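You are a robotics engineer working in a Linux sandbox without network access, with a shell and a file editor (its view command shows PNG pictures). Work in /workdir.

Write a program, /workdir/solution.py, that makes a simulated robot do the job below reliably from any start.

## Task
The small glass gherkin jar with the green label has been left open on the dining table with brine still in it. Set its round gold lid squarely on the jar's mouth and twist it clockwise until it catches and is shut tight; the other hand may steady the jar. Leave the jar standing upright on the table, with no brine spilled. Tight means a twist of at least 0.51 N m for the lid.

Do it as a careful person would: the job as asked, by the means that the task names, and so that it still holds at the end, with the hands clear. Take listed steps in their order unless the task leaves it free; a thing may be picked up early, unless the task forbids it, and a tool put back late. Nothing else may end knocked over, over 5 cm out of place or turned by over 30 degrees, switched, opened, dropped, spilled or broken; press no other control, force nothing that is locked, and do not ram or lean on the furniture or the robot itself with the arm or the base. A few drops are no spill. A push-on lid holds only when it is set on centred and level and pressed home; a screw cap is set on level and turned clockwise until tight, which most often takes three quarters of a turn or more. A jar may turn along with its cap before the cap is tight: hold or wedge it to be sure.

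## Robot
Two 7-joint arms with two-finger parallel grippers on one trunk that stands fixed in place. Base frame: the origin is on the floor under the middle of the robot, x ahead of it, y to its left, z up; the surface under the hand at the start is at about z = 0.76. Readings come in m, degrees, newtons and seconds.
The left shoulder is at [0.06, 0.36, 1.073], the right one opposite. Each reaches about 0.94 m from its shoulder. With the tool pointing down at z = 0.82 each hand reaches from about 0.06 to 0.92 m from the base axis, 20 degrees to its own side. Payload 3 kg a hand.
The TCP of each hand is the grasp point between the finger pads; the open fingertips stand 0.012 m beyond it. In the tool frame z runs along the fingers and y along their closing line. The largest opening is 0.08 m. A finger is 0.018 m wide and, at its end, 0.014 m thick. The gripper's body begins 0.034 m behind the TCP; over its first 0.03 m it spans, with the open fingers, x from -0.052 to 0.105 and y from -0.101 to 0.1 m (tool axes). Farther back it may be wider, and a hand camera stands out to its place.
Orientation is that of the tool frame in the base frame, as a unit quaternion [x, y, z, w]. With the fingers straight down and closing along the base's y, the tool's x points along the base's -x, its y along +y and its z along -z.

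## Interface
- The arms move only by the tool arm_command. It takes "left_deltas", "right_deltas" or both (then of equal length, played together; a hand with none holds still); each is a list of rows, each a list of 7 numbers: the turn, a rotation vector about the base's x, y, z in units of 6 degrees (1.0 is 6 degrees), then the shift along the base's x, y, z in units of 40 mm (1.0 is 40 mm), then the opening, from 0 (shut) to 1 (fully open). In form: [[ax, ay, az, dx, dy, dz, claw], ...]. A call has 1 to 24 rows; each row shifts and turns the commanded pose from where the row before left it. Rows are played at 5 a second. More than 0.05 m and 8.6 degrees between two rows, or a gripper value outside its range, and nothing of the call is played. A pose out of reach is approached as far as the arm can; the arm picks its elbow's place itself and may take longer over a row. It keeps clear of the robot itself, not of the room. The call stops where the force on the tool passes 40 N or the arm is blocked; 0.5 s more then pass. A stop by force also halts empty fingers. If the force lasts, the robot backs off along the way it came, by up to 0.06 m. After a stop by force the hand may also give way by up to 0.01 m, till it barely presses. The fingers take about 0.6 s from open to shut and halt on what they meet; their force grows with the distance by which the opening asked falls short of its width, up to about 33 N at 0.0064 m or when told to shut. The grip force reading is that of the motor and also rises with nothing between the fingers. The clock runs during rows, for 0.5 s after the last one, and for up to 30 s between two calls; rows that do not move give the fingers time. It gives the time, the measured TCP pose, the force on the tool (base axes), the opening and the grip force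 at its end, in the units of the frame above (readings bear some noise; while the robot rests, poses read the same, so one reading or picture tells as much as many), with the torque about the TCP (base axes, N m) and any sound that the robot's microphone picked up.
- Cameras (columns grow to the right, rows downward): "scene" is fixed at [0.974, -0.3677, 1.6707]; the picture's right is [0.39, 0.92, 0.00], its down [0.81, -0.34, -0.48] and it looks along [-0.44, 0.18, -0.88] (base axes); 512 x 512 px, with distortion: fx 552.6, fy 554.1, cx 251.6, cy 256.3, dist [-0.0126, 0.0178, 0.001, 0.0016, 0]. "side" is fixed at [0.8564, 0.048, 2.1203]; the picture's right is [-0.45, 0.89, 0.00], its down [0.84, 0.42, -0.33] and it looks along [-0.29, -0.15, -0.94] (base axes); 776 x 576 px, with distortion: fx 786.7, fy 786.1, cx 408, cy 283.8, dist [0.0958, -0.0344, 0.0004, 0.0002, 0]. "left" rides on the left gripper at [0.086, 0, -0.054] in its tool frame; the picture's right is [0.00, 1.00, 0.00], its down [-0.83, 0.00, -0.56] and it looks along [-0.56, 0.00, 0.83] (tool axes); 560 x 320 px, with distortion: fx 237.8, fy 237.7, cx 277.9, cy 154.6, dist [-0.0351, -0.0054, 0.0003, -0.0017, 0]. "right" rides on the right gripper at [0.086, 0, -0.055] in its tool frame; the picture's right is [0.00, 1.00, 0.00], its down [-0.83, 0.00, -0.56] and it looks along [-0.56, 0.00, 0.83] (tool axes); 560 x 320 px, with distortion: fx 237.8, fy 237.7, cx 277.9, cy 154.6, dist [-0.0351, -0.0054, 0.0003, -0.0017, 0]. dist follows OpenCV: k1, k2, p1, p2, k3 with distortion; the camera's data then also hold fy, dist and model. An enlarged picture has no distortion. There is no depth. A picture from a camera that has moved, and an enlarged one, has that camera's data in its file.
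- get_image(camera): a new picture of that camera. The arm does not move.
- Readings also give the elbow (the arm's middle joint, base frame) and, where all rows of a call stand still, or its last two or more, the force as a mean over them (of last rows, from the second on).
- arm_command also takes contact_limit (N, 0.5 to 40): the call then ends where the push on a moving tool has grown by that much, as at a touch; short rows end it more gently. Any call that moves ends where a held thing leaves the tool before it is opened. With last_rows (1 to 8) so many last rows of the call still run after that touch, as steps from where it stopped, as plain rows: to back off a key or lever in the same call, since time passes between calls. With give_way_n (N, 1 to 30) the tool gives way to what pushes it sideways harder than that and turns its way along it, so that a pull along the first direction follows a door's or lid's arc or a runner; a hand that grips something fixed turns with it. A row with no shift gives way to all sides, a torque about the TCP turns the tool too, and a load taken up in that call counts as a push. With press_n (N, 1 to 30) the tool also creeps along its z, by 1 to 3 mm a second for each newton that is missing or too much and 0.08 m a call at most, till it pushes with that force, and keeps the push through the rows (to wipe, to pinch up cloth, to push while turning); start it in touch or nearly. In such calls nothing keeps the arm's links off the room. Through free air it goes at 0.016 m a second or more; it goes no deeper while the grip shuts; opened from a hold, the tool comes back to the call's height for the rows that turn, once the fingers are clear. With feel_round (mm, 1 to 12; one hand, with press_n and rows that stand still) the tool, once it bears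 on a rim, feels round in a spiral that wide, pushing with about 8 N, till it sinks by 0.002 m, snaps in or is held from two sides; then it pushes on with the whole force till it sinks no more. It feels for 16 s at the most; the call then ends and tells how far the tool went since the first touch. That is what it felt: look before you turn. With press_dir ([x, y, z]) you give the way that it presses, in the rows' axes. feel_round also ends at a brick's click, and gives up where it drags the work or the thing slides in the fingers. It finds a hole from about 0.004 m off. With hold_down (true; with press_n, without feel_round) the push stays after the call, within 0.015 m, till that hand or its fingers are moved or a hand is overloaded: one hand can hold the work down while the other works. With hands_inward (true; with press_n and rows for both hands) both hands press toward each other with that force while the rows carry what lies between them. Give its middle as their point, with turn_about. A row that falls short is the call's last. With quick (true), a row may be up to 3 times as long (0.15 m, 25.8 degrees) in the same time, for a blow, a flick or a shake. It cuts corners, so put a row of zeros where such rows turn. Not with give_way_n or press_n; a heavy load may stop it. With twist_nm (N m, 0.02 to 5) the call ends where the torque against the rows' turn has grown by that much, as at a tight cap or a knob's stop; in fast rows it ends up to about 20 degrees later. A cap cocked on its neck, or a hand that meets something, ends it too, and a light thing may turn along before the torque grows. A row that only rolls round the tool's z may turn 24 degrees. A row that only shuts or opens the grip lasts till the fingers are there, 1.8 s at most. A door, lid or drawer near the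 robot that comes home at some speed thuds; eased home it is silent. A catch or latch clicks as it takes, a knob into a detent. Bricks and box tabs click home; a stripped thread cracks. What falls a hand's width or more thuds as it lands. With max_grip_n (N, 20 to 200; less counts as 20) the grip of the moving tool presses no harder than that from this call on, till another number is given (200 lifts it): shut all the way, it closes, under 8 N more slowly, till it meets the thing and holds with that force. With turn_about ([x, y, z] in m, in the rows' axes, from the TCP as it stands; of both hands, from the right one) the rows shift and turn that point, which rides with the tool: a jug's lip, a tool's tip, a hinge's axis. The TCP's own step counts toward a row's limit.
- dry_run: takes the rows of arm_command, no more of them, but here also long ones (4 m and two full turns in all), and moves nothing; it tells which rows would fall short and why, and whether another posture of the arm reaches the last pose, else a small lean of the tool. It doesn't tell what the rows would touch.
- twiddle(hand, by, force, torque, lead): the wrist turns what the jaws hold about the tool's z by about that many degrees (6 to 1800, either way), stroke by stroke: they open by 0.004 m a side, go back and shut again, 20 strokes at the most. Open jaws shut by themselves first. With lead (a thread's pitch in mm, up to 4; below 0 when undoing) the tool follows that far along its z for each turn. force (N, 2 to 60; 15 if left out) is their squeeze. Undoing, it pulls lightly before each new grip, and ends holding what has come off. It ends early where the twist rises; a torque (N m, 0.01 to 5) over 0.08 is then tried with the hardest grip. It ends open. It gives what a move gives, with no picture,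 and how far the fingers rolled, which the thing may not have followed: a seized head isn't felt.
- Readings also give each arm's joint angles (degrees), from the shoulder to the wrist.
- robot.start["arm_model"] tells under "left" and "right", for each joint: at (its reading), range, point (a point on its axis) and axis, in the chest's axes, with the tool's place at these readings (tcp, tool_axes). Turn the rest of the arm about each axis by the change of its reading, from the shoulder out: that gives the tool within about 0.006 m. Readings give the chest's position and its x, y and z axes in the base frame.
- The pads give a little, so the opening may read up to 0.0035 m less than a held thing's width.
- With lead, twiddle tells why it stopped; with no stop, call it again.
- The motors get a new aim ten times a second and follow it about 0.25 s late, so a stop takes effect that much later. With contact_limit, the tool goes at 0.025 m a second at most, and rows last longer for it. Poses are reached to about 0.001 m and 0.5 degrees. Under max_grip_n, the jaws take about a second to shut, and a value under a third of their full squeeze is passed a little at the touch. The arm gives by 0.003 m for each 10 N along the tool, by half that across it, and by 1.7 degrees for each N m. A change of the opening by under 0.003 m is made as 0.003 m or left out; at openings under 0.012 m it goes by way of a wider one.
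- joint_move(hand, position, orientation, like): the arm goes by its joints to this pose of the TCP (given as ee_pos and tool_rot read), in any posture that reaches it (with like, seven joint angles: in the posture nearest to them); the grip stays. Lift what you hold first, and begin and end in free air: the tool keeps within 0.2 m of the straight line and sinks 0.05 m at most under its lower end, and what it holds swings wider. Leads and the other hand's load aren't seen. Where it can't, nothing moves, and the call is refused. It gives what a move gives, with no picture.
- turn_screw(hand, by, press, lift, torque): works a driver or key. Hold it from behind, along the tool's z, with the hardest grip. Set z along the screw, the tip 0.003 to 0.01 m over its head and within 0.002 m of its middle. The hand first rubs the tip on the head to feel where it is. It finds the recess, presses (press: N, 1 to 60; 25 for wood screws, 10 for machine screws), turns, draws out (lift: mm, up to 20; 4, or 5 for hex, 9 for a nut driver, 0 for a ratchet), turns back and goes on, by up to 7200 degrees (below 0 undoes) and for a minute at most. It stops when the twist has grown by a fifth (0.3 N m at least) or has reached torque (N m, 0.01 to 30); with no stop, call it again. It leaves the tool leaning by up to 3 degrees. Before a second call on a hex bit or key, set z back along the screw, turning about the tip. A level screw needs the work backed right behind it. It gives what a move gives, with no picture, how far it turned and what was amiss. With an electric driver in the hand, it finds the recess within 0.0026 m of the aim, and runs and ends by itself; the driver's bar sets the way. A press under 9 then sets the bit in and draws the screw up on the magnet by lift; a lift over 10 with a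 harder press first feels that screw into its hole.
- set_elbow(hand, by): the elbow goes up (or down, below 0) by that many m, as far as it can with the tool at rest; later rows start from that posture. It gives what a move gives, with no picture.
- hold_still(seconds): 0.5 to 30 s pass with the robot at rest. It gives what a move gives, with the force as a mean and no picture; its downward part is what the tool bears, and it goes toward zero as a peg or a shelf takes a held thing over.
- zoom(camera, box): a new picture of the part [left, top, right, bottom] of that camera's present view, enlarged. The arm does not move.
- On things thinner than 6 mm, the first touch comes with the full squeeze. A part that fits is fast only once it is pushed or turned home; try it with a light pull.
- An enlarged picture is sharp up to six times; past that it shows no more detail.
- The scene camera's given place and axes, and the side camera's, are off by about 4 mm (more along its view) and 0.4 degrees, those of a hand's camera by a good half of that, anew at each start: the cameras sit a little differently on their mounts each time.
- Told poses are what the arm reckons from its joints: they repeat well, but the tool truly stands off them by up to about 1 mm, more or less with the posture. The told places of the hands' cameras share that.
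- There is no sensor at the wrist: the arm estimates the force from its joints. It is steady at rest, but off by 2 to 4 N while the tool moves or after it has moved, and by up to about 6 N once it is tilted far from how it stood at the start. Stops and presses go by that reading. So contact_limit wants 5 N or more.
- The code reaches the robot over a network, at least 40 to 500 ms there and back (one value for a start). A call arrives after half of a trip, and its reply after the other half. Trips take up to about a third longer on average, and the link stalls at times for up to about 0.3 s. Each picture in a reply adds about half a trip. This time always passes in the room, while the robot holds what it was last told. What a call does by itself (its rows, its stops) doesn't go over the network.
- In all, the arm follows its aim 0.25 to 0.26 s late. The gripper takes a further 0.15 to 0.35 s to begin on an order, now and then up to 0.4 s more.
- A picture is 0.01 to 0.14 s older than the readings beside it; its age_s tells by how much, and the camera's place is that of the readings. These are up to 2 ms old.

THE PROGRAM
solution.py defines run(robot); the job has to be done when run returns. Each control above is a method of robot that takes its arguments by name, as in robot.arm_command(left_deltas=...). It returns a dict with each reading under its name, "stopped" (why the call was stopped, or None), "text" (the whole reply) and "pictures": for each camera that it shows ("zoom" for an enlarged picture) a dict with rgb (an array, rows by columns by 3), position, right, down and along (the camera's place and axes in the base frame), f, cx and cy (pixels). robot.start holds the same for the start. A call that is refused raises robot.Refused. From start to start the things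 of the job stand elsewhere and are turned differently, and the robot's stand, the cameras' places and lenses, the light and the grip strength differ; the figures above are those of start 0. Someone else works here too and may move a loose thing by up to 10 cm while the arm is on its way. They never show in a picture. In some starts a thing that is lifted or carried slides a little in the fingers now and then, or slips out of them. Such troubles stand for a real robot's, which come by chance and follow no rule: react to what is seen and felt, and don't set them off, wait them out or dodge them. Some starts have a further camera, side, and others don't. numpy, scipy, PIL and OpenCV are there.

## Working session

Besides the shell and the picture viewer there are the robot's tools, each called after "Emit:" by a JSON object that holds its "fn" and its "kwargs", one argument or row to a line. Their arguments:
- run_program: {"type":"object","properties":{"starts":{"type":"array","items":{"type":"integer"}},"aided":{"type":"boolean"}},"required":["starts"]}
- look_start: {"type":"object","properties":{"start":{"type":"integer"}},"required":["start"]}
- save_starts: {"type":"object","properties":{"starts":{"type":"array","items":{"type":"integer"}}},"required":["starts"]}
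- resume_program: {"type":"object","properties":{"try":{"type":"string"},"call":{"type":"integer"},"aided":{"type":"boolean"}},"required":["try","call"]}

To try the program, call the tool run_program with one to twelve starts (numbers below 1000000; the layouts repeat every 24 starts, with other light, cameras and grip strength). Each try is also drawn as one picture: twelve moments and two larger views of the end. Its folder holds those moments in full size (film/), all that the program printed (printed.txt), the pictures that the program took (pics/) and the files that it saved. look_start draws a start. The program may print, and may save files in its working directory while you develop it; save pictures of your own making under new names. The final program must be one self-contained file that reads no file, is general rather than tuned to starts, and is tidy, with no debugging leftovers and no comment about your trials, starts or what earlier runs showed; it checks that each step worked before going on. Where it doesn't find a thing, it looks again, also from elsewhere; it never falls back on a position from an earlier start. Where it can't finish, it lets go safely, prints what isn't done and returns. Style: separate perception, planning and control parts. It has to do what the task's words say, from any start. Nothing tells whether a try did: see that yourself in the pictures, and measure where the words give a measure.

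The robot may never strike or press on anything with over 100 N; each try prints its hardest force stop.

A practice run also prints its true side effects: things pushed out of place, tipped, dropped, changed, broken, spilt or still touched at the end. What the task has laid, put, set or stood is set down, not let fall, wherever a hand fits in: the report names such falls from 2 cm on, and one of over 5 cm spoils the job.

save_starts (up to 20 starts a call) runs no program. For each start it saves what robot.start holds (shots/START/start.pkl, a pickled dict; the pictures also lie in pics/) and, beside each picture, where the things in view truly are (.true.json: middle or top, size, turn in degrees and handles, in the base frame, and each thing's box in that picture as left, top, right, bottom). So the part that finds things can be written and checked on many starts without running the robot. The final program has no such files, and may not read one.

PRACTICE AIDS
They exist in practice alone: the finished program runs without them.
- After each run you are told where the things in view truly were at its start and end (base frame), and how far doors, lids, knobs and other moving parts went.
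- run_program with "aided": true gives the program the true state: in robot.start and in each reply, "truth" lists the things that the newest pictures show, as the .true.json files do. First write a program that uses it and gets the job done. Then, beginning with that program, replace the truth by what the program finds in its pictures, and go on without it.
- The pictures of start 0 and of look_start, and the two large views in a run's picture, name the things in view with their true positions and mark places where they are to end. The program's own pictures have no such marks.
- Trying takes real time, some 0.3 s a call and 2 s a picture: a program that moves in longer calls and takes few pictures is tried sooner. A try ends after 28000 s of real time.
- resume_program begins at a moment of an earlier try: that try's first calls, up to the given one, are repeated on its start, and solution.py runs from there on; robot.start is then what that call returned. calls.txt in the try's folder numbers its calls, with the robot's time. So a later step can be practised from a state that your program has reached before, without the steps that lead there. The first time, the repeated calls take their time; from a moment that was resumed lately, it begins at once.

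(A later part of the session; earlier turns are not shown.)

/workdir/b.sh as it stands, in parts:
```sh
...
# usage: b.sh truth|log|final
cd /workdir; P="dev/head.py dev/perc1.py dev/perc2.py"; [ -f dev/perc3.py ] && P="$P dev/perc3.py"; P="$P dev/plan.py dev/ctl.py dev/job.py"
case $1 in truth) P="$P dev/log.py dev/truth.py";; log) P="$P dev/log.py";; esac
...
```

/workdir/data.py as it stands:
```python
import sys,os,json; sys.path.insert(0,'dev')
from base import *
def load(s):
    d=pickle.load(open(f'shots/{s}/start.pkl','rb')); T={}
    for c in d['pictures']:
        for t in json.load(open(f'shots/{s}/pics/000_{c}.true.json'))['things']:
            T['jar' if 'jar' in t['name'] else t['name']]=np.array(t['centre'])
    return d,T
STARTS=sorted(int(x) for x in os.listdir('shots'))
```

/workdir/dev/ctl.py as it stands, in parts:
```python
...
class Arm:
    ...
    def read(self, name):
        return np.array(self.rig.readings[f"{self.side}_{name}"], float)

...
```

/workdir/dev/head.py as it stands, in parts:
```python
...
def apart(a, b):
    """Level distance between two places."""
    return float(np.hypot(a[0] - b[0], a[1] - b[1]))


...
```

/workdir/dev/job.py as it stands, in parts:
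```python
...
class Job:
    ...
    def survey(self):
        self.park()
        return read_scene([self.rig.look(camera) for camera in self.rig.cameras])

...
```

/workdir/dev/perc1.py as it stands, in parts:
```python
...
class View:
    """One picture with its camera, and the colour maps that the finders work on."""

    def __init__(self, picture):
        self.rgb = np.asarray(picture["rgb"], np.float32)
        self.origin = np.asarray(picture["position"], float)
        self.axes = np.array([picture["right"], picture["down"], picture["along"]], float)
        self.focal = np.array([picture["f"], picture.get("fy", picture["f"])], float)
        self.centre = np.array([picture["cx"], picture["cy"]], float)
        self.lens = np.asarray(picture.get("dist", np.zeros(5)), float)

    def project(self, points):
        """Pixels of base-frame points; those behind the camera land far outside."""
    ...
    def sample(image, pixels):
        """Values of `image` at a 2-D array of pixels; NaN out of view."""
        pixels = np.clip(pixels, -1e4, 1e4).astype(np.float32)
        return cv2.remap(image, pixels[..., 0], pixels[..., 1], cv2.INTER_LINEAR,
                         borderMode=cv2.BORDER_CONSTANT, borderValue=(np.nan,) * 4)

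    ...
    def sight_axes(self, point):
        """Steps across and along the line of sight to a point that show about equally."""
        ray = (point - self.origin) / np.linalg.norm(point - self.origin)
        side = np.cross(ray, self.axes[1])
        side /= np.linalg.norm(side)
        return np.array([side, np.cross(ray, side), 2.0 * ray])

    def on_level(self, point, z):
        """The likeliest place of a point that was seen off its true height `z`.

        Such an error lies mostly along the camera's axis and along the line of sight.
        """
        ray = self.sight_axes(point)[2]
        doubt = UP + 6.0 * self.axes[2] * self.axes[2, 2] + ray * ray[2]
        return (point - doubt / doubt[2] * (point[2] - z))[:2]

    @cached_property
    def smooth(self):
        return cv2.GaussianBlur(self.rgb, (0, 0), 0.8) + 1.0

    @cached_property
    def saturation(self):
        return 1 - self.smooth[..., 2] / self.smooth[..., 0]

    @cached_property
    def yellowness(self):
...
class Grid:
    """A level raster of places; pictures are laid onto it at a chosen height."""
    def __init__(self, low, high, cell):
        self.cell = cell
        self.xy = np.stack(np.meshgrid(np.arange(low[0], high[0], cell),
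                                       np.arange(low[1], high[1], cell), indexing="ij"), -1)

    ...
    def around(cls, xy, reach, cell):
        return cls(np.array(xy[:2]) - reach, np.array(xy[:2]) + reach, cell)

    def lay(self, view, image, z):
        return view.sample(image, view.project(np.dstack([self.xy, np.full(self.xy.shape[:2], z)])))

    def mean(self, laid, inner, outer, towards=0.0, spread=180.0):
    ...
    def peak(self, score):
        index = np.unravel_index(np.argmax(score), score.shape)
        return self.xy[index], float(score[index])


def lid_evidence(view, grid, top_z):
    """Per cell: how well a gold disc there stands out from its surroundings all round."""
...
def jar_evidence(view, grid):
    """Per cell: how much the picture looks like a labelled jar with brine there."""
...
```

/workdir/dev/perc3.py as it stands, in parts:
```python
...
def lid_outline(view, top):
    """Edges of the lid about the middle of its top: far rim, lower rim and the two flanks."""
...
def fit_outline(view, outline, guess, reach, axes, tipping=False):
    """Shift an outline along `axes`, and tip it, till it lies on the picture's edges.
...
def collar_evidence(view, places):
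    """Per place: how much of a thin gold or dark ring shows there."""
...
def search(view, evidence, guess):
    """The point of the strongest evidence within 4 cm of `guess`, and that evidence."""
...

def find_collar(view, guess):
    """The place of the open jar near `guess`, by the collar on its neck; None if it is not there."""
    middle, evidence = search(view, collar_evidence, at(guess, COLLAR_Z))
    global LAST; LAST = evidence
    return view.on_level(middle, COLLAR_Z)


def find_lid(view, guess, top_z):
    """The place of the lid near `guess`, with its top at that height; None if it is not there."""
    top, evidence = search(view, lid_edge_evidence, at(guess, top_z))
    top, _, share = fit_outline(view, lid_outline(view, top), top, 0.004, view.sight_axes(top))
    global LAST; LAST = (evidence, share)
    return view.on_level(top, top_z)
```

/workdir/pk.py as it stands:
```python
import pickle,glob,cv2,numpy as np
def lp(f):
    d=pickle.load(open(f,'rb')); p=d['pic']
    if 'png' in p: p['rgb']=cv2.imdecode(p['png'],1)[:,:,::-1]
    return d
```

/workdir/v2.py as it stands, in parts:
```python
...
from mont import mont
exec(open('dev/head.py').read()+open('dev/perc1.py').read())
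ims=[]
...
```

```bash
cd /workdir && python3 - <<'EOF'
s=open('dev/perc1.py').read()
i=s.index('    def on_level'); j=s.index('    @cached_property\n    def smooth')
s=s[:i]+s[j:]
s=s.replace('''    def __init__(self, picture):
        self.rgb = np.asarray(picture["rgb"], np.float32)
        self.origin = np.asarray(picture["position"], float)
        self.axes = np.array([picture["right"], picture["down"], picture["along"]], float)
''','''    def __init__(self, picture, mount_error=(0.0, 0.0, 0.0)):
        self.rgb = np.asarray(picture["rgb"], np.float32)
        self.axes = np.array([picture["right"], picture["down"], picture["along"]], float)
        self.origin = picture["position"] - np.asarray(mount_error) @ self.axes
''')
open('dev/perc1.py','w').write(s)
s=open('dev/perc3.py').read()
s=s[:s.index('def find_collar')]+'''def find_collar(view, guess):
    """The middle of the open jar's collar near `guess`; None if it is not there."""
    middle, evidence = search(view, collar_evidence, guess)
    global LAST; LAST = evidence
    return middle


def find_lid(view, guess):
    """The middle of the lid's top near `guess`; None if it is not there."""
    top, evidence = search(view, lid_edge_evidence, guess)
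    top, _, share = fit_outline(view, lid_outline(view, top), top, 0.004, view.sight_axes(top))
    global LAST; LAST = (evidence, share)
    return top


def triangulate(sightings, z):
    """A point of known height, and the error of the camera's mount, from (view, point) pairs.

    The mount's error turns with the hand, so views at different turns tell the two apart.
    """
    rows, values = [np.c_[np.zeros((3, 2)), np.diag([0.45, 0.45, 0.22])]], [np.zeros(3)]
    for view, point in sightings:
        weights = np.linalg.inv(view.sight_axes(point)).T
        rows.append(weights @ np.c_[np.eye(3)[:, :2], view.axes.T])
        values.append(weights @ (point - z * UP))
    solution = np.linalg.lstsq(np.vstack(rows), np.concatenate(values), rcond=None)[0]
    return at(solution, z), solution[2:]
'''
open('dev/perc3.py','w').write(s)
EOF
cat > t9.py <<'EOF'
import sys,time
from pk import *
import data
exec(''.join(open('dev/%s.py'%n).read() for n in ('head','perc1','perc2','perc3')))
np.set_printoptions(precision=2,suppress=True,linewidth=220,floatmode='fixed')
def surveys(pats=('019','022'),shots=True):
    if shots:
        for s in data.STARTS:
            d,T=data.load(s); yield 'shot%d'%s,[View(p) for p in d['pictures'].values()],T['jar'],T['lid']
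    for r in sorted(sum([glob.glob('runs/%s_*'%a) for a in pats],[])):
        G=[]
        for f in sorted(glob.glob(r+'/p*survey.pkl')):
            if '_scene_' in f: G.append([])
            G[-1].append(f)
        for g in G:
            D=[lp(f) for f in g]; T=D[-1]['truth']
            yield g[0][5:22],[View(d['pic']) for d in D],np.array(T['jar']['centre']),np.array(T['lid']['centre'])
if __name__=='__main__':
  GR=Grid((0.2,-0.75),(1.25,0.65),0.003)
  for name,V,jar,lid in surveys():
    on=lid[2]>0.85
    def two(S,P):
        far=np.linalg.norm(GR.xy-P[:2],axis=-1)>0.06; xy,s=GR.peak(S*~far); return np.array([apart(xy,P)*100,s,S[far].max()])
    L0=sum(lid_evidence(v,GR,LYING_TOP_Z) for v in V); L1=sum(lid_evidence(v,GR,SHUT_TOP_Z) for v in V); J=sum(jar_evidence(v,GR) for v in V)
    line=[name,len(V),'ON ' if on else 'off','lid',two(L1 if on else L0,lid),'other %.2f'%(L0 if on else L1).max(),'jar',two(J,jar)]
    if not on:
        far=np.linalg.norm(GR.xy-jar[:2],axis=-1)>0.07
        for S in (J*~far,J*far):
            xy,_=GR.peak(S); o=[search(v,collar_evidence,at(xy,COLLAR_Z)) for v in V]
            line+=[np.array([s for p,s in o])]
            if len(line)==9: line+=[np.array([int(apart(p,jar)*1000) for p,s in o])]
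    print(*line,flush=True)
EOF
time python3 t9.py > v/t9.txt 2>&1; cat v/t9.txt
```

```text
shot0 4 off lid [0.71 3.51 0.56] other 0.88 jar [1.20 1.77 1.00] [0.50 0.47 0.00 0.53] [ 3  0 12 16] [0.13 0.16 0.00 0.42]
shot1 4 off lid [0.20 3.33 0.66] other 0.91 jar [0.50 2.40 1.00] [0.54 0.60 0.49 0.49] [5 5 8 5] [0.45 0.07 0.50 0.10]
shot2 4 off lid [0.30 3.72 0.74] other 0.98 jar [1.10 1.90 1.12] [0.52 0.52 0.33 0.45] [6 1 6 9] [0.12 0.11 0.07 0.17]
shot3 4 off lid [0.14 3.36 0.55] other 0.91 jar [0.81 2.46 0.70] [0.60 0.59 0.46 0.71] [4 7 5 4] [0.13 0.14 0.01 0.19]
shot4 4 off lid [0.20 2.85 0.40] other 0.91 jar [0.61 2.05 0.63] [0.57 0.79 0.58 0.63] [ 1  2  3 14] [0.14 0.14 0.02 0.04]
shot5 4 off lid [0.67 3.72 0.80] other 1.09 jar [1.14 2.56 0.94] [0.38 0.49 0.47 0.51] [6 2 5 8] [0.17 0.03 0.13 0.13]
shot6 4 off lid [0.50 3.47 1.17] other 0.94 jar [0.32 1.90 0.43] [0.38 0.46 0.80 0.22] [ 9  3  3 54] [0.11 0.20 0.03 0.10]
shot7 4 off lid [0.30 3.88 0.76] other 1.00 jar [0.78 2.10 0.74] [0.73 0.67 0.65 0.45] [3 5 3 8] [0.18 0.13 0.13 0.20]
shot8 4 off lid [0.00 3.04 0.73] other 0.86 jar [0.73 1.85 0.93] [0.61 0.62 0.45 0.58] [7 3 4 4] [0.12 0.15 0.08 0.18]
shot9 4 off lid [0.67 3.70 0.80] other 0.85 jar [0.41 1.75 1.00] [0.65 0.53 0.45 0.56] [5 1 5 3] [0.29 0.14 0.06 0.17]
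shot10 4 off lid [0.42 3.63 0.58] other 1.20 jar [0.50 2.66 0.68] [0.43 0.57 0.62 0.55] [24  5  2  6] [0.03 0.25 0.00 0.15]
shot11 4 off lid [0.78 3.86 0.57] other 1.01 jar [0.57 2.52 0.75] [0.47 0.48 0.16 0.66] [13  1  2  0] [0.18 0.14 0.14 0.21]
shot12 4 off lid [0.42 3.74 0.68] other 1.16 jar [0.78 1.99 0.77] [0.39 0.40 0.63 0.44] [1 2 3 5] [0.13 0.11 0.11 0.18]
shot13 4 off lid [0.51 3.79 0.49] other 0.92 jar [0.64 2.58 0.72] [0.67 0.56 0.69 0.69] [ 4 10  2  4] [0.24 0.17 0.06 0.21]
shot14 4 off lid [0.51 3.52 0.75] other 1.02 jar [1.46 1.93 0.82] [0.60 0.33 0.32 0.38] [4 6 6 4] [0.24 0.13 0.07 0.16]
shot15 4 off lid [0.32 3.64 1.02] other 1.09 jar [0.85 2.00 0.76] [0.49 0.66 0.52 0.34] [ 8  2  4 39] [0.00 0.00 0.00 0.02]
shot16 4 off lid [0.20 3.52 0.78] other 0.89 jar [0.81 1.94 0.57] [0.44 0.38 0.63 0.34] [6 3 2 9] [0.00 0.00 0.01 0.03]
shot17 4 off lid [0.54 3.47 0.66] other 1.04 jar [0.73 2.11 0.65] [0.71 0.49 0.66 0.30] [ 7  1  4 18] [0.31 0.21 0.12 0.22]
shot18 3 off lid [0.20 2.18 0.52] other 0.85 jar [0.20 1.88 0.52] [0.48 0.34 0.64] [9 6 0] [0.02 0.00 0.10]
shot19 4 off lid [0.51 3.99 0.64] other 0.98 jar [1.41 2.54 1.51] [0.55 0.59 0.51 0.50] [ 1  3 12  2] [0.23 0.10 0.11 0.19]
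shot20 4 off lid [0.10 2.25 0.78] other 0.98 jar [2.61 1.72 0.91] [0.22 0.60 0.37 0.29] [26  8 17  5] [0.11 0.18 0.10 0.13]
shot21 3 off lid [0.45 2.75 0.56] other 1.09 jar [0.64 2.10 0.66] [0.44 0.53 0.71] [30  2  2] [0.16 0.17 0.10]
shot22 3 off lid [0.22 1.92 0.54] other 0.96 jar [1.00 1.34 0.43] [0.48 0.67 0.00] [ 3  4 10] [0.03 0.00 0.00]
shot23 3 off lid [0.50 2.84 0.65] other 0.85 jar [3.01 0.96 0.66] [0.52 0.08 0.25] [ 3 77 25] [0.49 0.08 0.12]
shot24 3 off lid [0.14 1.91 0.61] other 0.64 jar [1.81 1.83 1.48] [0.35 0.47 0.00] [15  2 64] [0.10 0.07 0.00]
shot25 4 off lid [0.32 2.38 0.46] other 0.92 jar [1.51 2.29 1.08] [0.31 0.62 0.02 0.63] [12  2 26  1] [0.10 0.08 0.02 0.12]
shot26 4 off lid [0.00 3.68 0.61] other 0.86 jar [0.81 1.68 0.93] [0.74 0.53 0.60 0.67] [1 3 4 7] [0.45 0.12 0.11 0.19]
shot27 3 off lid [0.57 1.85 0.42] other 1.04 jar [0.22 1.93 0.53] [0.43 0.64 0.35] [30  4  2] [0.05 0.04 0.06]
shot28 4 off lid [0.63 3.99 0.66] other 1.00 jar [0.85 2.68 0.78] [0.69 0.57 0.61 0.45] [4 5 3 3] [0.14 0.13 0.14 0.18]
shot29 4 off lid [0.42 3.44 0.60] other 0.93 jar [1.00 2.29 1.06] [0.60 0.43 0.58 0.70] [8 4 3 3] [0.44 0.11 0.08 0.22]
shot30 3 off lid [0.50 2.68 0.37] other 0.82 jar [1.43 1.84 0.78] [0.44 0.51 0.25] [ 6  4 44] [0.13 0.19 0.26]
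shot31 3 off lid [0.60 2.84 0.58] other 0.80 jar [0.63 2.03 0.83] [0.59 0.54 0.25] [3 3 6] [0.16 0.12 0.11]
shot32 4 off lid [0.67 3.01 0.75] other 0.95 jar [0.86 2.30 1.10] [0.68 0.68 0.42 0.65] [9 4 7 3] [0.13 0.14 0.08 0.23]
shot33 4 off lid [0.00 3.45 0.85] other 0.99 jar [0.81 1.80 0.95] [0.41 0.30 0.09 0.74] [6 6 3 1] [0.19 0.12 0.05 0.14]
shot34 3 off lid [0.42 2.67 0.38] other 0.88 jar [0.86 1.94 0.73] [0.45 0.38 0.55] [27  0  3] [0.45 0.16 0.24]
shot35 3 off lid [0.36 2.00 0.62] other 0.93 jar [0.64 1.79 0.70] [0.54 0.58 0.68] [3 8 3] [0.14 0.29 0.68]
shot36 4 off lid [0.67 2.92 0.81] other 0.99 jar [0.73 2.58 0.78] [0.54 0.53 0.31 0.71] [11  1  1  3] [0.13 0.53 0.11 0.16]
shot37 4 off lid [0.54 3.42 0.43] other 0.85 jar [0.94 2.55 0.61] [0.38 0.53 0.64 0.55] [4 3 2 3] [0.05 0.00 0.10 0.06]
shot38 4 off lid [0.45 2.79 0.50] other 0.87 jar [1.12 2.44 0.84] [0.72 0.79 0.52 0.72] [8 4 3 2] [0.23 0.07 0.13 0.18]
shot39 4 off lid [0.32 3.49 0.86] other 0.88 jar [1.43 1.96 1.02] [0.33 0.78 0.62 0.48] [ 7  2  1 12] [0.22 0.11 0.39 0.10]
019_start1/p001_s 4 off lid [0.50 3.63 0.43] other 0.90 jar [0.50 1.63 0.56] [0.50 0.47 0.00 0.46] [6 3 5 7] [0.20 0.13 0.03 0.07]
019_start1/p008_s 4 off lid [0.50 3.67 0.58] other 0.89 jar [1.75 1.14 0.74] [0.29 0.42 0.03 0.39] [11  7 66  2] [0.18 0.16 0.15 0.21]
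019_start1/p032_s 4 ON  lid [0.30 2.53 0.32] other 0.96 jar [3.01 0.95 0.64]
019_start1/p039_s 4 ON  lid [0.70 2.93 0.31] other 1.00 jar [1.84 1.32 0.49]
019_start10/p001_ 4 off lid [0.30 3.29 0.67] other 0.95 jar [0.76 2.58 1.17] [0.46 0.36 0.14 0.54] [25  3 17  6] [0.12 0.14 0.19 0.53]
019_start10/p008_ 4 off lid [0.30 3.29 0.69] other 1.23 jar [0.63 2.19 0.84] [0.36 0.56 0.20 0.41] [26  6  5  2] [0.11 0.09 0.23 0.22]
019_start10/p032_ 4 ON  lid [0.76 2.99 0.38] other 1.04 jar [0.40 2.11 0.81]
019_start10/p039_ 4 ON  lid [0.91 2.75 0.38] other 1.00 jar [0.61 2.48 1.15]
019_start11/p001_ 4 off lid [0.58 3.54 0.49] other 1.00 jar [0.57 1.68 0.43] [0.48 0.38 0.00 0.68] [16  2  5  1] [0.00 0.01 0.08 0.12]
019_start11/p008_ 4 off lid [0.58 3.51 0.55] other 0.98 jar [0.78 2.95 0.94] [0.29 0.46 0.20 0.61] [6 1 8 2] [0.13 0.10 0.22 0.16]
019_start11/p032_ 4 ON  lid [1.08 2.67 0.28] other 1.06 jar [1.20 2.65 0.80]
019_start11/p039_ 4 ON  lid [0.71 2.69 0.23] other 0.87 jar [1.13 1.52 0.44]
019_start12/p001_ 4 off lid [0.30 3.16 0.56] other 0.80 jar [0.10 1.21 0.56] [0.41 0.38 0.00 0.45] [3 3 0 5] [0.07 0.06 0.00 0.11]
019_start12/p008_ 4 off lid [0.30 3.19 0.65] other 0.78 jar [0.10 1.49 0.40] [0.50 0.51 0.03 0.39] [40  3 36 16] [0.07 0.05 0.00 0.11]
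019_start12/p033_ 4 ON  lid [0.42 2.11 0.32] other 0.79 jar [1.08 1.29 0.40]
019_start12/p040_ 4 ON  lid [0.41 2.94 0.32] other 1.00 jar [0.71 1.07 0.40]
019_start13/p001_ 4 off lid [0.51 3.39 0.44] other 0.91 jar [0.73 2.23 1.06] [0.69 0.51 0.10 0.73] [ 4  7 60  4] [0.16 0.19 0.08 0.24]
019_start13/p008_ 4 off lid [0.51 3.36 0.42] other 0.92 jar [0.61 2.20 1.07] [0.65 0.54 0.06 0.71] [ 4  9 53  4] [0.15 0.17 0.08 0.25]
019_start13/p015_ 4 off lid [0.51 3.32 0.42] other 0.91 jar [0.64 2.20 0.82] [0.52 0.53 0.25 0.69] [6 3 2 5] [0.18 0.12 0.24 0.13]
019_start13/p040_ 4 ON  lid [0.63 2.32 0.24] other 0.88 jar [0.61 2.14 0.86]
019_start13/p047_ 4 ON  lid [0.57 2.61 0.25] other 1.03 jar [1.08 2.00 1.05]
019_start2/p001_s 4 off lid [0.42 3.33 0.57] other 0.89 jar [1.40 1.79 1.10] [0.50 0.46 0.19 0.45] [ 3  3 20  8] [0.14 0.15 0.07 0.15]
019_start2/p008_s 4 off lid [0.42 3.27 0.56] other 0.89 jar [1.97 1.56 0.72] [0.44 0.54 0.03 0.55] [ 2  6 75 11] [0.18 0.10 0.09 0.20]
019_start2/p035_s 4 ON  lid [0.10 2.35 0.25] other 0.93 jar [3.37 0.75 0.57]
019_start2/p042_s 4 ON  lid [0.22 2.55 0.25] other 1.00 jar [2.69 1.13 0.70]
019_start2/p049_s 4 ON  lid [0.50 2.75 0.61] other 0.98 jar [0.58 1.29 0.96]
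019_start3/p001_s 4 off lid [0.14 3.14 0.69] other 0.83 jar [0.28 1.54 0.43] [0.59 0.56 0.00 0.71] [4 7 2 4] [0.00 0.00 0.00 0.02]
019_start3/p008_s 4 off lid [0.14 3.12 0.55] other 0.83 jar [0.36 1.50 0.36] [0.53 0.56 0.00 0.66] [ 2  7 51  5] [0.00 0.00 0.00 0.01]
019_start3/p015_s 4 off lid [0.14 3.15 0.55] other 0.84 jar [0.91 2.47 0.93] [0.52 0.54 0.18 0.69] [5 5 8 5] [0.19 0.12 0.23 0.30]
019_start3/p039_s 4 ON  lid [0.10 2.47 0.33] other 0.96 jar [0.98 2.30 0.76]
019_start3/p046_s 4 ON  lid [0.00 2.78 0.35] other 0.98 jar [1.53 1.43 0.41]
019_start5/p001_s 4 off lid [0.67 3.59 0.80] other 1.08 jar [1.43 2.44 1.28] [0.41 0.40 0.11 0.50] [6 9 9 8] [0.17 0.16 0.15 0.52]
019_start5/p008_s 4 off lid [0.67 3.59 0.79] other 1.10 jar [1.20 2.37 1.23] [0.38 0.42 0.12 0.48] [7 3 6 9] [0.20 0.13 0.14 0.15]
019_start5/p015_s 4 off lid [0.67 3.57 0.71] other 1.07 jar [1.04 2.37 1.21] [0.45 0.45 0.09 0.55] [ 7  2 30 61] [0.19 0.14 0.13 0.45]
019_start5/p022_s 4 off lid [0.67 3.51 0.74] other 1.08 jar [1.99 1.97 0.90] [0.49 0.47 0.06 0.56] [10  3 65  7] [0.25 0.10 0.13 0.17]
019_start5/p046_s 4 ON  lid [0.91 2.23 0.29] other 1.01 jar [1.00 1.30 0.74]
019_start5/p053_s 4 ON  lid [0.91 2.27 0.30] other 1.00 jar [1.10 1.24 0.70]
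019_start5/p060_s 4 ON  lid [0.73 2.49 0.31] other 1.02 jar [1.10 1.46 0.81]
019_start5/p067_s 4 ON  lid [0.63 2.47 0.31] other 1.02 jar [0.80 1.45 0.77]
019_start5/p074_s 4 ON  lid [0.86 2.71 0.45] other 1.01 jar [1.91 2.18 1.26]
019_start6/p001_s 4 off lid [0.50 3.39 0.92] other 0.93 jar [0.61 1.33 0.53] [0.36 0.46 0.01 0.23] [ 8  5 42 13] [0.09 0.00 0.08 0.07]
019_start7/p001_s 4 off lid [0.30 3.51 0.60] other 0.89 jar [0.32 1.42 0.66] [0.74 0.55 0.02 0.56] [ 5  6 58 10] [0.43 0.09 0.05 0.25]
019_start8/p001_s 4 off lid [0.30 2.97 0.60] other 0.94 jar [1.91 1.33 0.89] [0.62 0.54 0.00 0.59] [ 7  4 19  2] [0.00 0.00 0.00 0.01]
019_start8/p008_s 4 off lid [0.30 2.99 0.54] other 0.95 jar [1.48 2.03 0.89] [0.52 0.52 0.02 0.51] [10  1 34  0] [0.00 0.00 0.00 0.01]
019_start8/p034_s 4 ON  lid [0.14 1.98 0.24] other 0.86 jar [1.48 1.78 0.89]
019_start8/p041_s 4 ON  lid [0.14 2.56 0.41] other 1.05 jar [1.17 0.90 0.89]
019_start9/p001_s 4 off lid [0.67 3.49 0.80] other 0.88 jar [0.89 1.22 0.88] [0.62 0.29 0.06 0.56] [5 8 8 3] [0.15 0.23 0.10 0.21]
019_start9/p008_s 4 off lid [0.67 3.49 0.77] other 0.87 jar [0.92 1.29 0.92] [0.61 0.32 0.13 0.51] [ 3 10  8  4] [0.19 0.04 0.06 0.13]
019_start9/p015_s 4 off lid [0.67 3.53 0.56] other 0.92 jar [1.48 2.24 0.83] [0.52 0.55 0.03 0.48] [ 1  0 32  9] [0.18 0.10 0.16 0.12]
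019_start9/p040_s 4 ON  lid [0.54 2.49 0.23] other 1.02 jar [0.57 1.83 0.79]
019_start9/p047_s 4 ON  lid [0.58 2.49 0.49] other 1.02 jar [0.76 1.87 0.78]
019_start9/p054_s 4 ON  lid [0.41 2.50 0.25] other 1.09 jar [2.20 1.15 0.73]
022_start14/p001_ 4 off lid [0.45 3.37 0.77] other 1.00 jar [1.30 2.05 1.09] [0.61 0.28 0.29 0.37] [ 4 12 35  7] [0.23 0.14 0.15 0.25]
022_start14/p008_ 4 off lid [0.45 3.39 0.63] other 0.97 jar [1.08 2.07 0.88] [0.72 0.64 0.19 0.44] [1 4 7 4] [0.18 0.14 0.19 0.23]
022_start14/p033_ 4 ON  lid [0.22 2.61 0.36] other 1.03 jar [1.28 1.64 0.81]
022_start14/p040_ 4 ON  lid [0.71 2.55 0.56] other 1.00 jar [1.57 1.90 1.06]
022_start15/p001_ 4 off lid [0.32 3.43 1.01] other 1.04 jar [1.00 1.19 0.75] [0.52 0.62 0.02 0.34] [ 7  2 69 32] [0.00 0.00 0.00 0.01]
022_start16/p001_ 4 off lid [0.20 3.23 0.78] other 0.91 jar [1.12 1.77 1.02] [0.45 0.05 0.26 0.33] [ 7 45 41  8] [0.14 0.05 0.15 0.26]
022_start16/p008_ 4 off lid [0.36 3.28 0.77] other 0.91 jar [1.39 1.64 0.82] [0.41 0.43 0.02 0.36] [ 8  2 63  1] [0.33 0.08 0.10 0.23]
022_start16/p035_ 4 ON  lid [0.20 2.34 0.26] other 1.00 jar [0.61 0.95 0.58]
022_start16/p042_ 4 ON  lid [0.32 2.56 0.33] other 1.02 jar [1.10 1.64 0.94]
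022_start17/p001_ 4 off lid [0.54 3.03 0.66] other 1.01 jar [1.06 1.80 0.54] [0.72 0.42 0.02 0.31] [ 8  5 51 17] [0.30 0.19 0.00 0.22]
022_start17/p008_ 4 off lid [0.54 3.06 0.51] other 1.01 jar [1.13 1.84 0.50] [0.69 0.46 0.02 0.25] [ 4  3 46  7] [0.16 0.13 0.00 0.06]
022_start17/p015_ 4 off lid [0.54 3.11 0.48] other 1.02 jar [0.81 2.31 0.90] [0.60 0.42 0.16 0.28] [ 8  2  2 10] [0.20 0.12 0.06 0.13]
022_start17/p040_ 4 ON  lid [1.08 2.24 0.21] other 0.90 jar [0.85 2.04 0.86]
022_start17/p047_ 4 ON  lid [0.73 2.68 0.41] other 1.00 jar [1.79 1.51 0.51]
022_start18/p001_ 3 off lid [0.36 1.90 0.55] other 0.80 jar [0.58 1.84 1.01] [0.48 0.22 0.32] [ 8  3 52] [0.47 0.14 0.25]
022_start18/p007_ 3 off lid [0.36 1.86 0.66] other 1.02 jar [0.54 1.90 0.77] [0.45 0.52 0.16] [7 4 6] [0.20 0.14 0.26]
022_start18/p035_ 3 ON  lid [0.20 1.18 0.22] other 0.88 jar [0.61 1.85 0.77]
022_start18/p041_ 3 ON  lid [1.04 1.60 0.35] other 0.96 jar [0.58 1.79 0.99]
022_start19/p001_ 4 off lid [0.22 3.79 0.68] other 0.99 jar [1.41 2.58 1.46] [0.54 0.49 0.02 0.72] [ 1  6 51  2] [0.50 0.08 0.07 0.23]
022_start19/p008_ 4 off lid [0.22 3.82 0.66] other 0.99 jar [1.00 2.49 1.09] [0.59 0.66 0.17 0.67] [ 0  2 15  5] [0.17 0.66 0.17 0.12]
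022_start19/p035_ 4 ON  lid [0.22 2.57 0.37] other 1.04 jar [0.41 2.05 0.94]
022_start19/p042_ 4 ON  lid [0.10 2.83 0.37] other 1.01 jar [0.85 1.96 0.90]
022_start20/p001_ 4 off lid [0.32 3.62 0.79] other 0.96 jar [1.00 1.91 1.05] [0.20 0.32 0.31 0.31] [25  2 35  4] [0.13 0.37 0.20 0.25]
022_start20/p008_ 4 off lid [0.32 3.65 0.68] other 0.98 jar [0.73 2.06 0.97] [0.27 0.59 0.21 0.35] [4 8 3 4] [0.28 0.14 0.06 0.10]
022_start20/p035_ 4 ON  lid [0.41 2.69 0.35] other 1.07 jar [0.54 1.94 0.99]
022_start20/p042_ 4 ON  lid [0.10 3.62 0.44] other 1.02 jar [0.92 1.86 1.00]
022_start21/p001_ 3 off lid [0.45 2.50 0.54] other 0.98 jar [0.86 1.95 1.01] [0.45 0.36 0.19] [27  7  8] [0.16 0.12 0.07]
022_start21/p007_ 3 off lid [0.45 2.48 0.65] other 0.98 jar [0.54 1.98 0.77] [0.44 0.54 0.24] [ 9  1 10] [0.09 0.11 0.04]
022_start21/p035_ 3 ON  lid [0.36 1.66 0.37] other 1.00 jar [0.63 1.95 0.73]
022_start21/p041_ 3 ON  lid [0.50 1.44 0.37] other 1.00 jar [0.58 1.87 0.99]
022_start22/p001_ 3 off lid [0.28 2.71 0.60] other 0.98 jar [0.41 1.30 0.45] [0.45 0.56 0.00] [3 1 4] [0.14 0.20 0.07]
022_start22/p007_ 3 off lid [0.28 2.78 0.61] other 0.97 jar [0.72 1.83 0.96] [0.44 0.44 0.34] [19  2 11] [0.14 0.14 0.09]
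022_start22/p030_ 3 ON  lid [0.10 1.83 0.33] other 1.07 jar [0.72 1.81 0.98]
022_start22/p036_ 3 ON  lid [0.86 2.00 0.31] other 1.00 jar [1.61 1.00 0.43]
022_start24/p001_ 3 off lid [0.71 2.08 0.62] other 1.00 jar [2.37 1.27 0.68] [0.35 0.60 0.00] [15  8 23] [0.09 0.06 0.00]
022_start24/p007_ 3 off lid [0.71 2.07 0.62] other 1.00 jar [2.28 1.21 0.68] [0.50 0.59 0.00] [19  4 22] [0.10 0.07 0.00]
022_start24/p013_ 3 off lid [0.71 2.08 0.67] other 1.00 jar [0.45 1.85 1.02] [0.33 0.54 0.33] [25  7  9] [0.33 0.16 0.09]
022_start24/p038_ 3 ON  lid [0.14 1.66 0.64] other 0.96 jar [0.45 1.84 0.87]
022_start24/p044_ 3 ON  lid [0.10 1.83 0.38] other 1.00 jar [2.38 0.73 0.36]
022_start25/p001_ 4 off lid [0.20 3.09 0.49] other 0.90 jar [1.52 1.25 0.68] [0.30 0.54 0.00 0.62] [12  3 15  1] [0.09 0.54 0.00 0.62]
022_start25/p008_ 4 off lid [0.20 3.07 0.49] other 0.92 jar [2.68 1.27 0.84] [0.18 0.48 0.04 0.62] [28  2 79  1] [0.11 0.18 0.12 0.18]
022_start25/p032_ 4 ON  lid [0.00 2.26 0.34] other 0.89 jar [4.97 0.91 0.82]
022_start25/p039_ 4 ON  lid [0.76 2.71 0.34] other 1.32 jar [1.70 1.11 0.46]
022_start47/p001_ 4 off lid [0.10 3.26 0.46] other 0.81 jar [3.89 0.91 0.74] [0.52 0.22 0.09 0.53] [ 4 93  2  6] [0.13 0.22 0.06 0.37]
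022_start47/p008_ 4 off lid [0.10 3.28 0.53] other 0.81 jar [1.20 1.52 0.57] [0.31 0.51 0.01 0.54] [15  1 41  7] [0.01 0.00 0.00 0.00]
022_start47/p033_ 4 ON  lid [0.51 2.20 0.21] other 0.86 jar [0.81 1.35 0.57]
022_start47/p040_ 4 ON  lid [0.22 1.89 0.30] other 0.82 jar [4.52 0.88 0.74]
real	4m13.454s
user	4m5.578s
sys	0m5.138s
```

```bash
cd /workdir && cat > dev/perc4.py <<'EOF'


def open_jar_place(views, grid, jar_like):
    """Of the most jar-like places, the one where the views agree on a collar; None if they do not."""
    found = []
    for _ in range(3):
        place, likeness = grid.peak(jar_like)
        jar_like = jar_like * (np.linalg.norm(grid.xy - place, axis=-1) > 0.07)
        patch = Grid.around(place, 0.05, 0.002)
        places = patch.points(COLLAR_Z)
        rings = np.array([collar_evidence(view, places.reshape(-1, 3)).reshape(places.shape[:2]) for view in views])
        agreed = ndimage.maximum_filter(rings, (1, 7, 7)).sum(axis=0)
        place, evidence = patch.peak(0.8 * agreed + 0.2 * rings.sum(axis=0))
        found.append((evidence + 0.3 * likeness, evidence, place))
    global LAST; LAST=found
    _, evidence, place = max(found, key=lambda candidate: candidate[0])
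    return place
EOF
python3 - <<'EOF'
s=open('/workdir/dev/perc1.py').read()
s=s.replace('''    def lay(self, view, image, z):
        return view.sample(image, view.project(np.dstack([self.xy, np.full(self.xy.shape[:2], z)])))
''','''    def points(self, z):
        return np.dstack([self.xy, np.full(self.xy.shape[:2], z)])

    def lay(self, view, image, z):
        return view.sample(image, view.project(self.points(z)))
''')
open('/workdir/dev/perc1.py','w').write(s)
EOF
cat > t10.py <<'EOF'
from t9 import *
exec(open('dev/perc4.py').read())
cv2.setNumThreads(1)
GR=Grid((0.2,-0.75),(1.25,0.65),0.003)
for n,(name,V,jar,lid) in enumerate(surveys()):
    if n%2!=int(sys.argv[1]): continue
    on=lid[2]>0.85
    L0=np.array([lid_evidence(v,GR,LYING_TOP_Z-0.006) for v in V]); L1=np.array([lid_evidence(v,GR,SHUT_TOP_Z-0.008) for v in V]); J=sum(jar_evidence(v,GR) for v in V)
    line=[name,len(V),'ON ' if on else 'off']
    for dil in (1,3):
        A,B=[ndimage.maximum_filter(L,(1,dil,dil)) for L in ((L1,L0) if on else (L0,L1))]
        A,B=[L.sum(0)-0.5*L.max(0) for L in (A,B)]
        xy,s=GR.peak(A); line+=[np.array([apart(xy,lid)*100,s,B.max()])]
    if not on:
        p=open_jar_place(V,GR,J); line+=['jar %2d'%(apart(p,jar)*1000)]+['%.2f/%.2f/%d'%(a,b,apart(c,jar)*1000) for a,b,c in LAST]
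    print(*line,flush=True)
EOF
export OMP_NUM_THREADS=1 OPENBLAS_NUM_THREADS=1; python3 t10.py 0 > v/a.txt 2>&1 & python3 t10.py 1 > v/b.txt 2>&1; wait; sort v/a.txt v/b.txt > v/c.txt; grep ON v/c.txt | sort -k6 -n | head -14; grep off v/c.txt | sort -k6 -n | head -8;  grep off v/c.txt | sort -k12 -n | head -20; grep off v/c.txt | sort -k11 -n | tail -8
```

```text
022_start47/p040_ 4 ON  [0.14 1.37 0.41] [0.57 1.45 0.42]
019_start8/p034_s 4 ON  [0.45 1.65 0.42] [0.14 1.93 0.44]
022_start47/p033_ 4 ON  [0.28 1.89 0.42] [0.54 1.98 0.44]
019_start11/p039_ 4 ON  [0.82 2.25 0.45] [0.94 2.41 0.53]
022_start17/p040_ 4 ON  [0.85 2.04 0.45] [0.67 2.14 0.46]
022_start18/p035_ 3 ON  [0.20 0.97 0.45] [0.32 1.11 0.45]
022_start25/p032_ 4 ON  [0.42 2.00 0.45] [0.30 2.13 0.52]
019_start2/p035_s 4 ON  [0.40 1.99 0.47] [0.32 2.09 0.58]
019_start12/p033_ 4 ON  [0.42 1.81 0.48] [0.00 1.92 0.51]
019_start3/p039_s 4 ON  [0.36 2.12 0.48] [0.20 2.23 0.53]
022_start18/p041_ 3 ON  [1.04 1.26 0.48] [1.04 1.38 0.48]
019_start2/p042_s 4 ON  [0.28 2.05 0.49] [0.51 2.19 0.65]
019_start2/p049_s 4 ON  [0.36 2.83 0.49] [0.76 2.97 0.59]
019_start1/p039_s 4 ON  [0.70 2.47 0.50] [0.76 2.47 0.55]
shot24 3 off [0.51 1.33 0.38] [0.64 1.77 0.50] jar  2 1.16/0.61/2 0.31/0.12/63 0.74/0.55/3
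022_start18/p001_ 3 off [0.32 1.83 0.39] [0.36 2.03 0.42] jar  3 1.23/0.67/3 0.85/0.60/16 0.10/0.01/726
019_start12/p001_ 4 off [0.30 2.85 0.40] [0.42 3.00 0.42] jar  2 1.42/1.06/2 0.25/0.13/224 0.56/0.45/29
019_start12/p008_ 4 off [0.00 2.83 0.40] [0.42 3.01 0.41] jar  2 1.53/1.08/2 0.25/0.13/496 0.32/0.21/400
shot18 3 off [0.32 1.96 0.40] [0.36 2.12 0.45] jar  4 1.75/1.19/4 0.20/0.09/499 0.19/0.09/726
shot31 3 off [0.30 2.23 0.41] [0.67 2.34 0.41] jar  2 1.81/1.20/2 0.53/0.31/9 1.32/1.13/3
shot30 3 off [0.36 2.20 0.42] [0.50 2.31 0.43] jar  5 1.44/0.88/5 0.13/0.03/824 0.22/0.12/456
019_start3/p001_s 4 off [0.57 2.93 0.43] [0.57 3.10 0.45] jar  4 2.06/1.60/4 0.12/0.01/332 0.46/0.35/153
shot23 3 off [0.20 2.41 0.44] [0.36 2.42 0.45] jar  1 0.96/0.67/1 0.83/0.66/2 0.19/0.06/265
022_start24/p001_ 3 off [0.73 1.97 0.50] [0.73 2.34 0.50] jar  1 1.06/0.68/1 0.81/0.69/5 0.12/0.02/1168
shot24 3 off [0.51 1.33 0.38] [0.64 1.77 0.50] jar  2 1.16/0.61/2 0.31/0.12/63 0.74/0.55/3
022_start24/p007_ 3 off [0.73 1.93 0.50] [0.73 2.30 0.50] jar  2 1.19/0.82/2 0.79/0.69/5 0.13/0.02/1172
019_start6/p001_s 4 off [0.50 2.93 0.52] [0.20 3.05 0.62] jar  0 1.22/0.82/0 0.28/0.15/450 0.30/0.19/430
022_start24/p013_ 3 off [0.73 1.97 0.50] [0.73 2.34 0.50] jar  4 1.22/0.67/4 0.72/0.45/21 0.12/0.02/870
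022_start18/p001_ 3 off [0.32 1.83 0.39] [0.36 2.03 0.42] jar  3 1.23/0.67/3 0.85/0.60/16 0.10/0.01/726
022_start22/p001_ 3 off [0.14 2.25 0.50] [0.22 2.28 0.50] jar  2 1.25/0.86/2 0.36/0.23/368 0.14/0.02/550
022_start47/p001_ 4 off [0.20 2.88 0.47] [0.20 2.99 0.52] jar  5 1.25/0.97/5 1.23/0.96/3 0.18/0.01/875
019_start1/p008_s 4 off [0.50 3.12 0.48] [0.50 3.33 0.53] jar  3 1.26/0.91/3 0.39/0.24/309 0.37/0.24/256
022_start18/p007_ 3 off [0.32 1.79 0.73] [0.36 2.02 0.78] jar  2 1.30/0.73/2 0.60/0.40/13 0.10/0.01/758
022_start21/p001_ 3 off [0.14 2.32 0.50] [0.45 2.45 0.50] jar  3 1.33/0.75/3 0.50/0.24/76 0.71/0.47/24
022_start16/p001_ 4 off [0.20 3.02 0.47] [0.50 3.13 0.52] jar  4 1.34/0.81/4 0.56/0.42/141 0.46/0.33/5
shot22 3 off [0.22 1.43 0.51] [0.54 1.43 0.52] jar  3 1.35/0.95/3 0.16/0.03/548 0.20/0.10/280
022_start16/p008_ 4 off [0.36 3.07 0.47] [0.36 3.17 0.70] jar  2 1.40/0.91/2 0.17/0.05/632 0.26/0.15/458
019_start12/p001_ 4 off [0.30 2.85 0.40] [0.42 3.00 0.42] jar  2 1.42/1.06/2 0.25/0.13/224 0.56/0.45/29
022_start25/p008_ 4 off [0.50 2.98 0.46] [0.20 3.23 0.49] jar  1 1.43/1.05/1 0.35/0.21/354 0.38/0.25/284
shot30 3 off [0.36 2.20 0.42] [0.50 2.31 0.43] jar  5 1.44/0.88/5 0.13/0.03/824 0.22/0.12/456
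022_start20/p001_ 4 off [0.50 3.27 0.77] [0.61 3.29 0.85] jar  2 1.46/0.89/2 0.58/0.34/77 0.74/0.53/9
019_start12/p008_ 4 off [0.00 2.83 0.40] [0.42 3.01 0.41] jar  2 1.53/1.08/2 0.25/0.13/496 0.32/0.21/400
shot25 4 off [0.36 2.27 0.47] [0.36 2.49 0.47] jar  7 1.94/1.25/7 1.20/0.95/6 0.45/0.28/13
shot34 3 off [0.42 2.26 0.45] [0.42 2.36 0.48] jar  7 1.67/1.09/7 0.70/0.56/27 0.28/0.17/257
shot5 4 off [0.67 3.24 0.57] [0.67 3.42 0.61] jar  7 2.22/1.45/7 0.71/0.48/18 0.38/0.21/439
019_start9/p008_s 4 off [0.60 3.14 0.46] [0.95 3.18 0.49] jar  8 1.60/1.22/8 1.27/1.00/3 0.62/0.36/15
022_start15/p001_ 4 off [0.32 3.14 0.81] [0.20 3.21 0.83] jar  8 1.54/1.18/8 0.24/0.01/606 0.36/0.25/124
022_start17/p008_ 4 off [0.54 3.03 0.58] [0.51 3.23 0.65] jar  8 1.78/1.23/8 0.36/0.25/15 0.38/0.28/159
022_start17/p015_ 4 off [0.54 3.01 0.59] [0.51 3.21 0.63] jar  8 1.88/1.18/8 0.82/0.60/7 0.38/0.27/252
shot9 4 off [0.60 3.26 0.44] [0.67 3.32 0.47] jar  8 2.33/1.81/8 0.72/0.49/23 0.51/0.39/21
```

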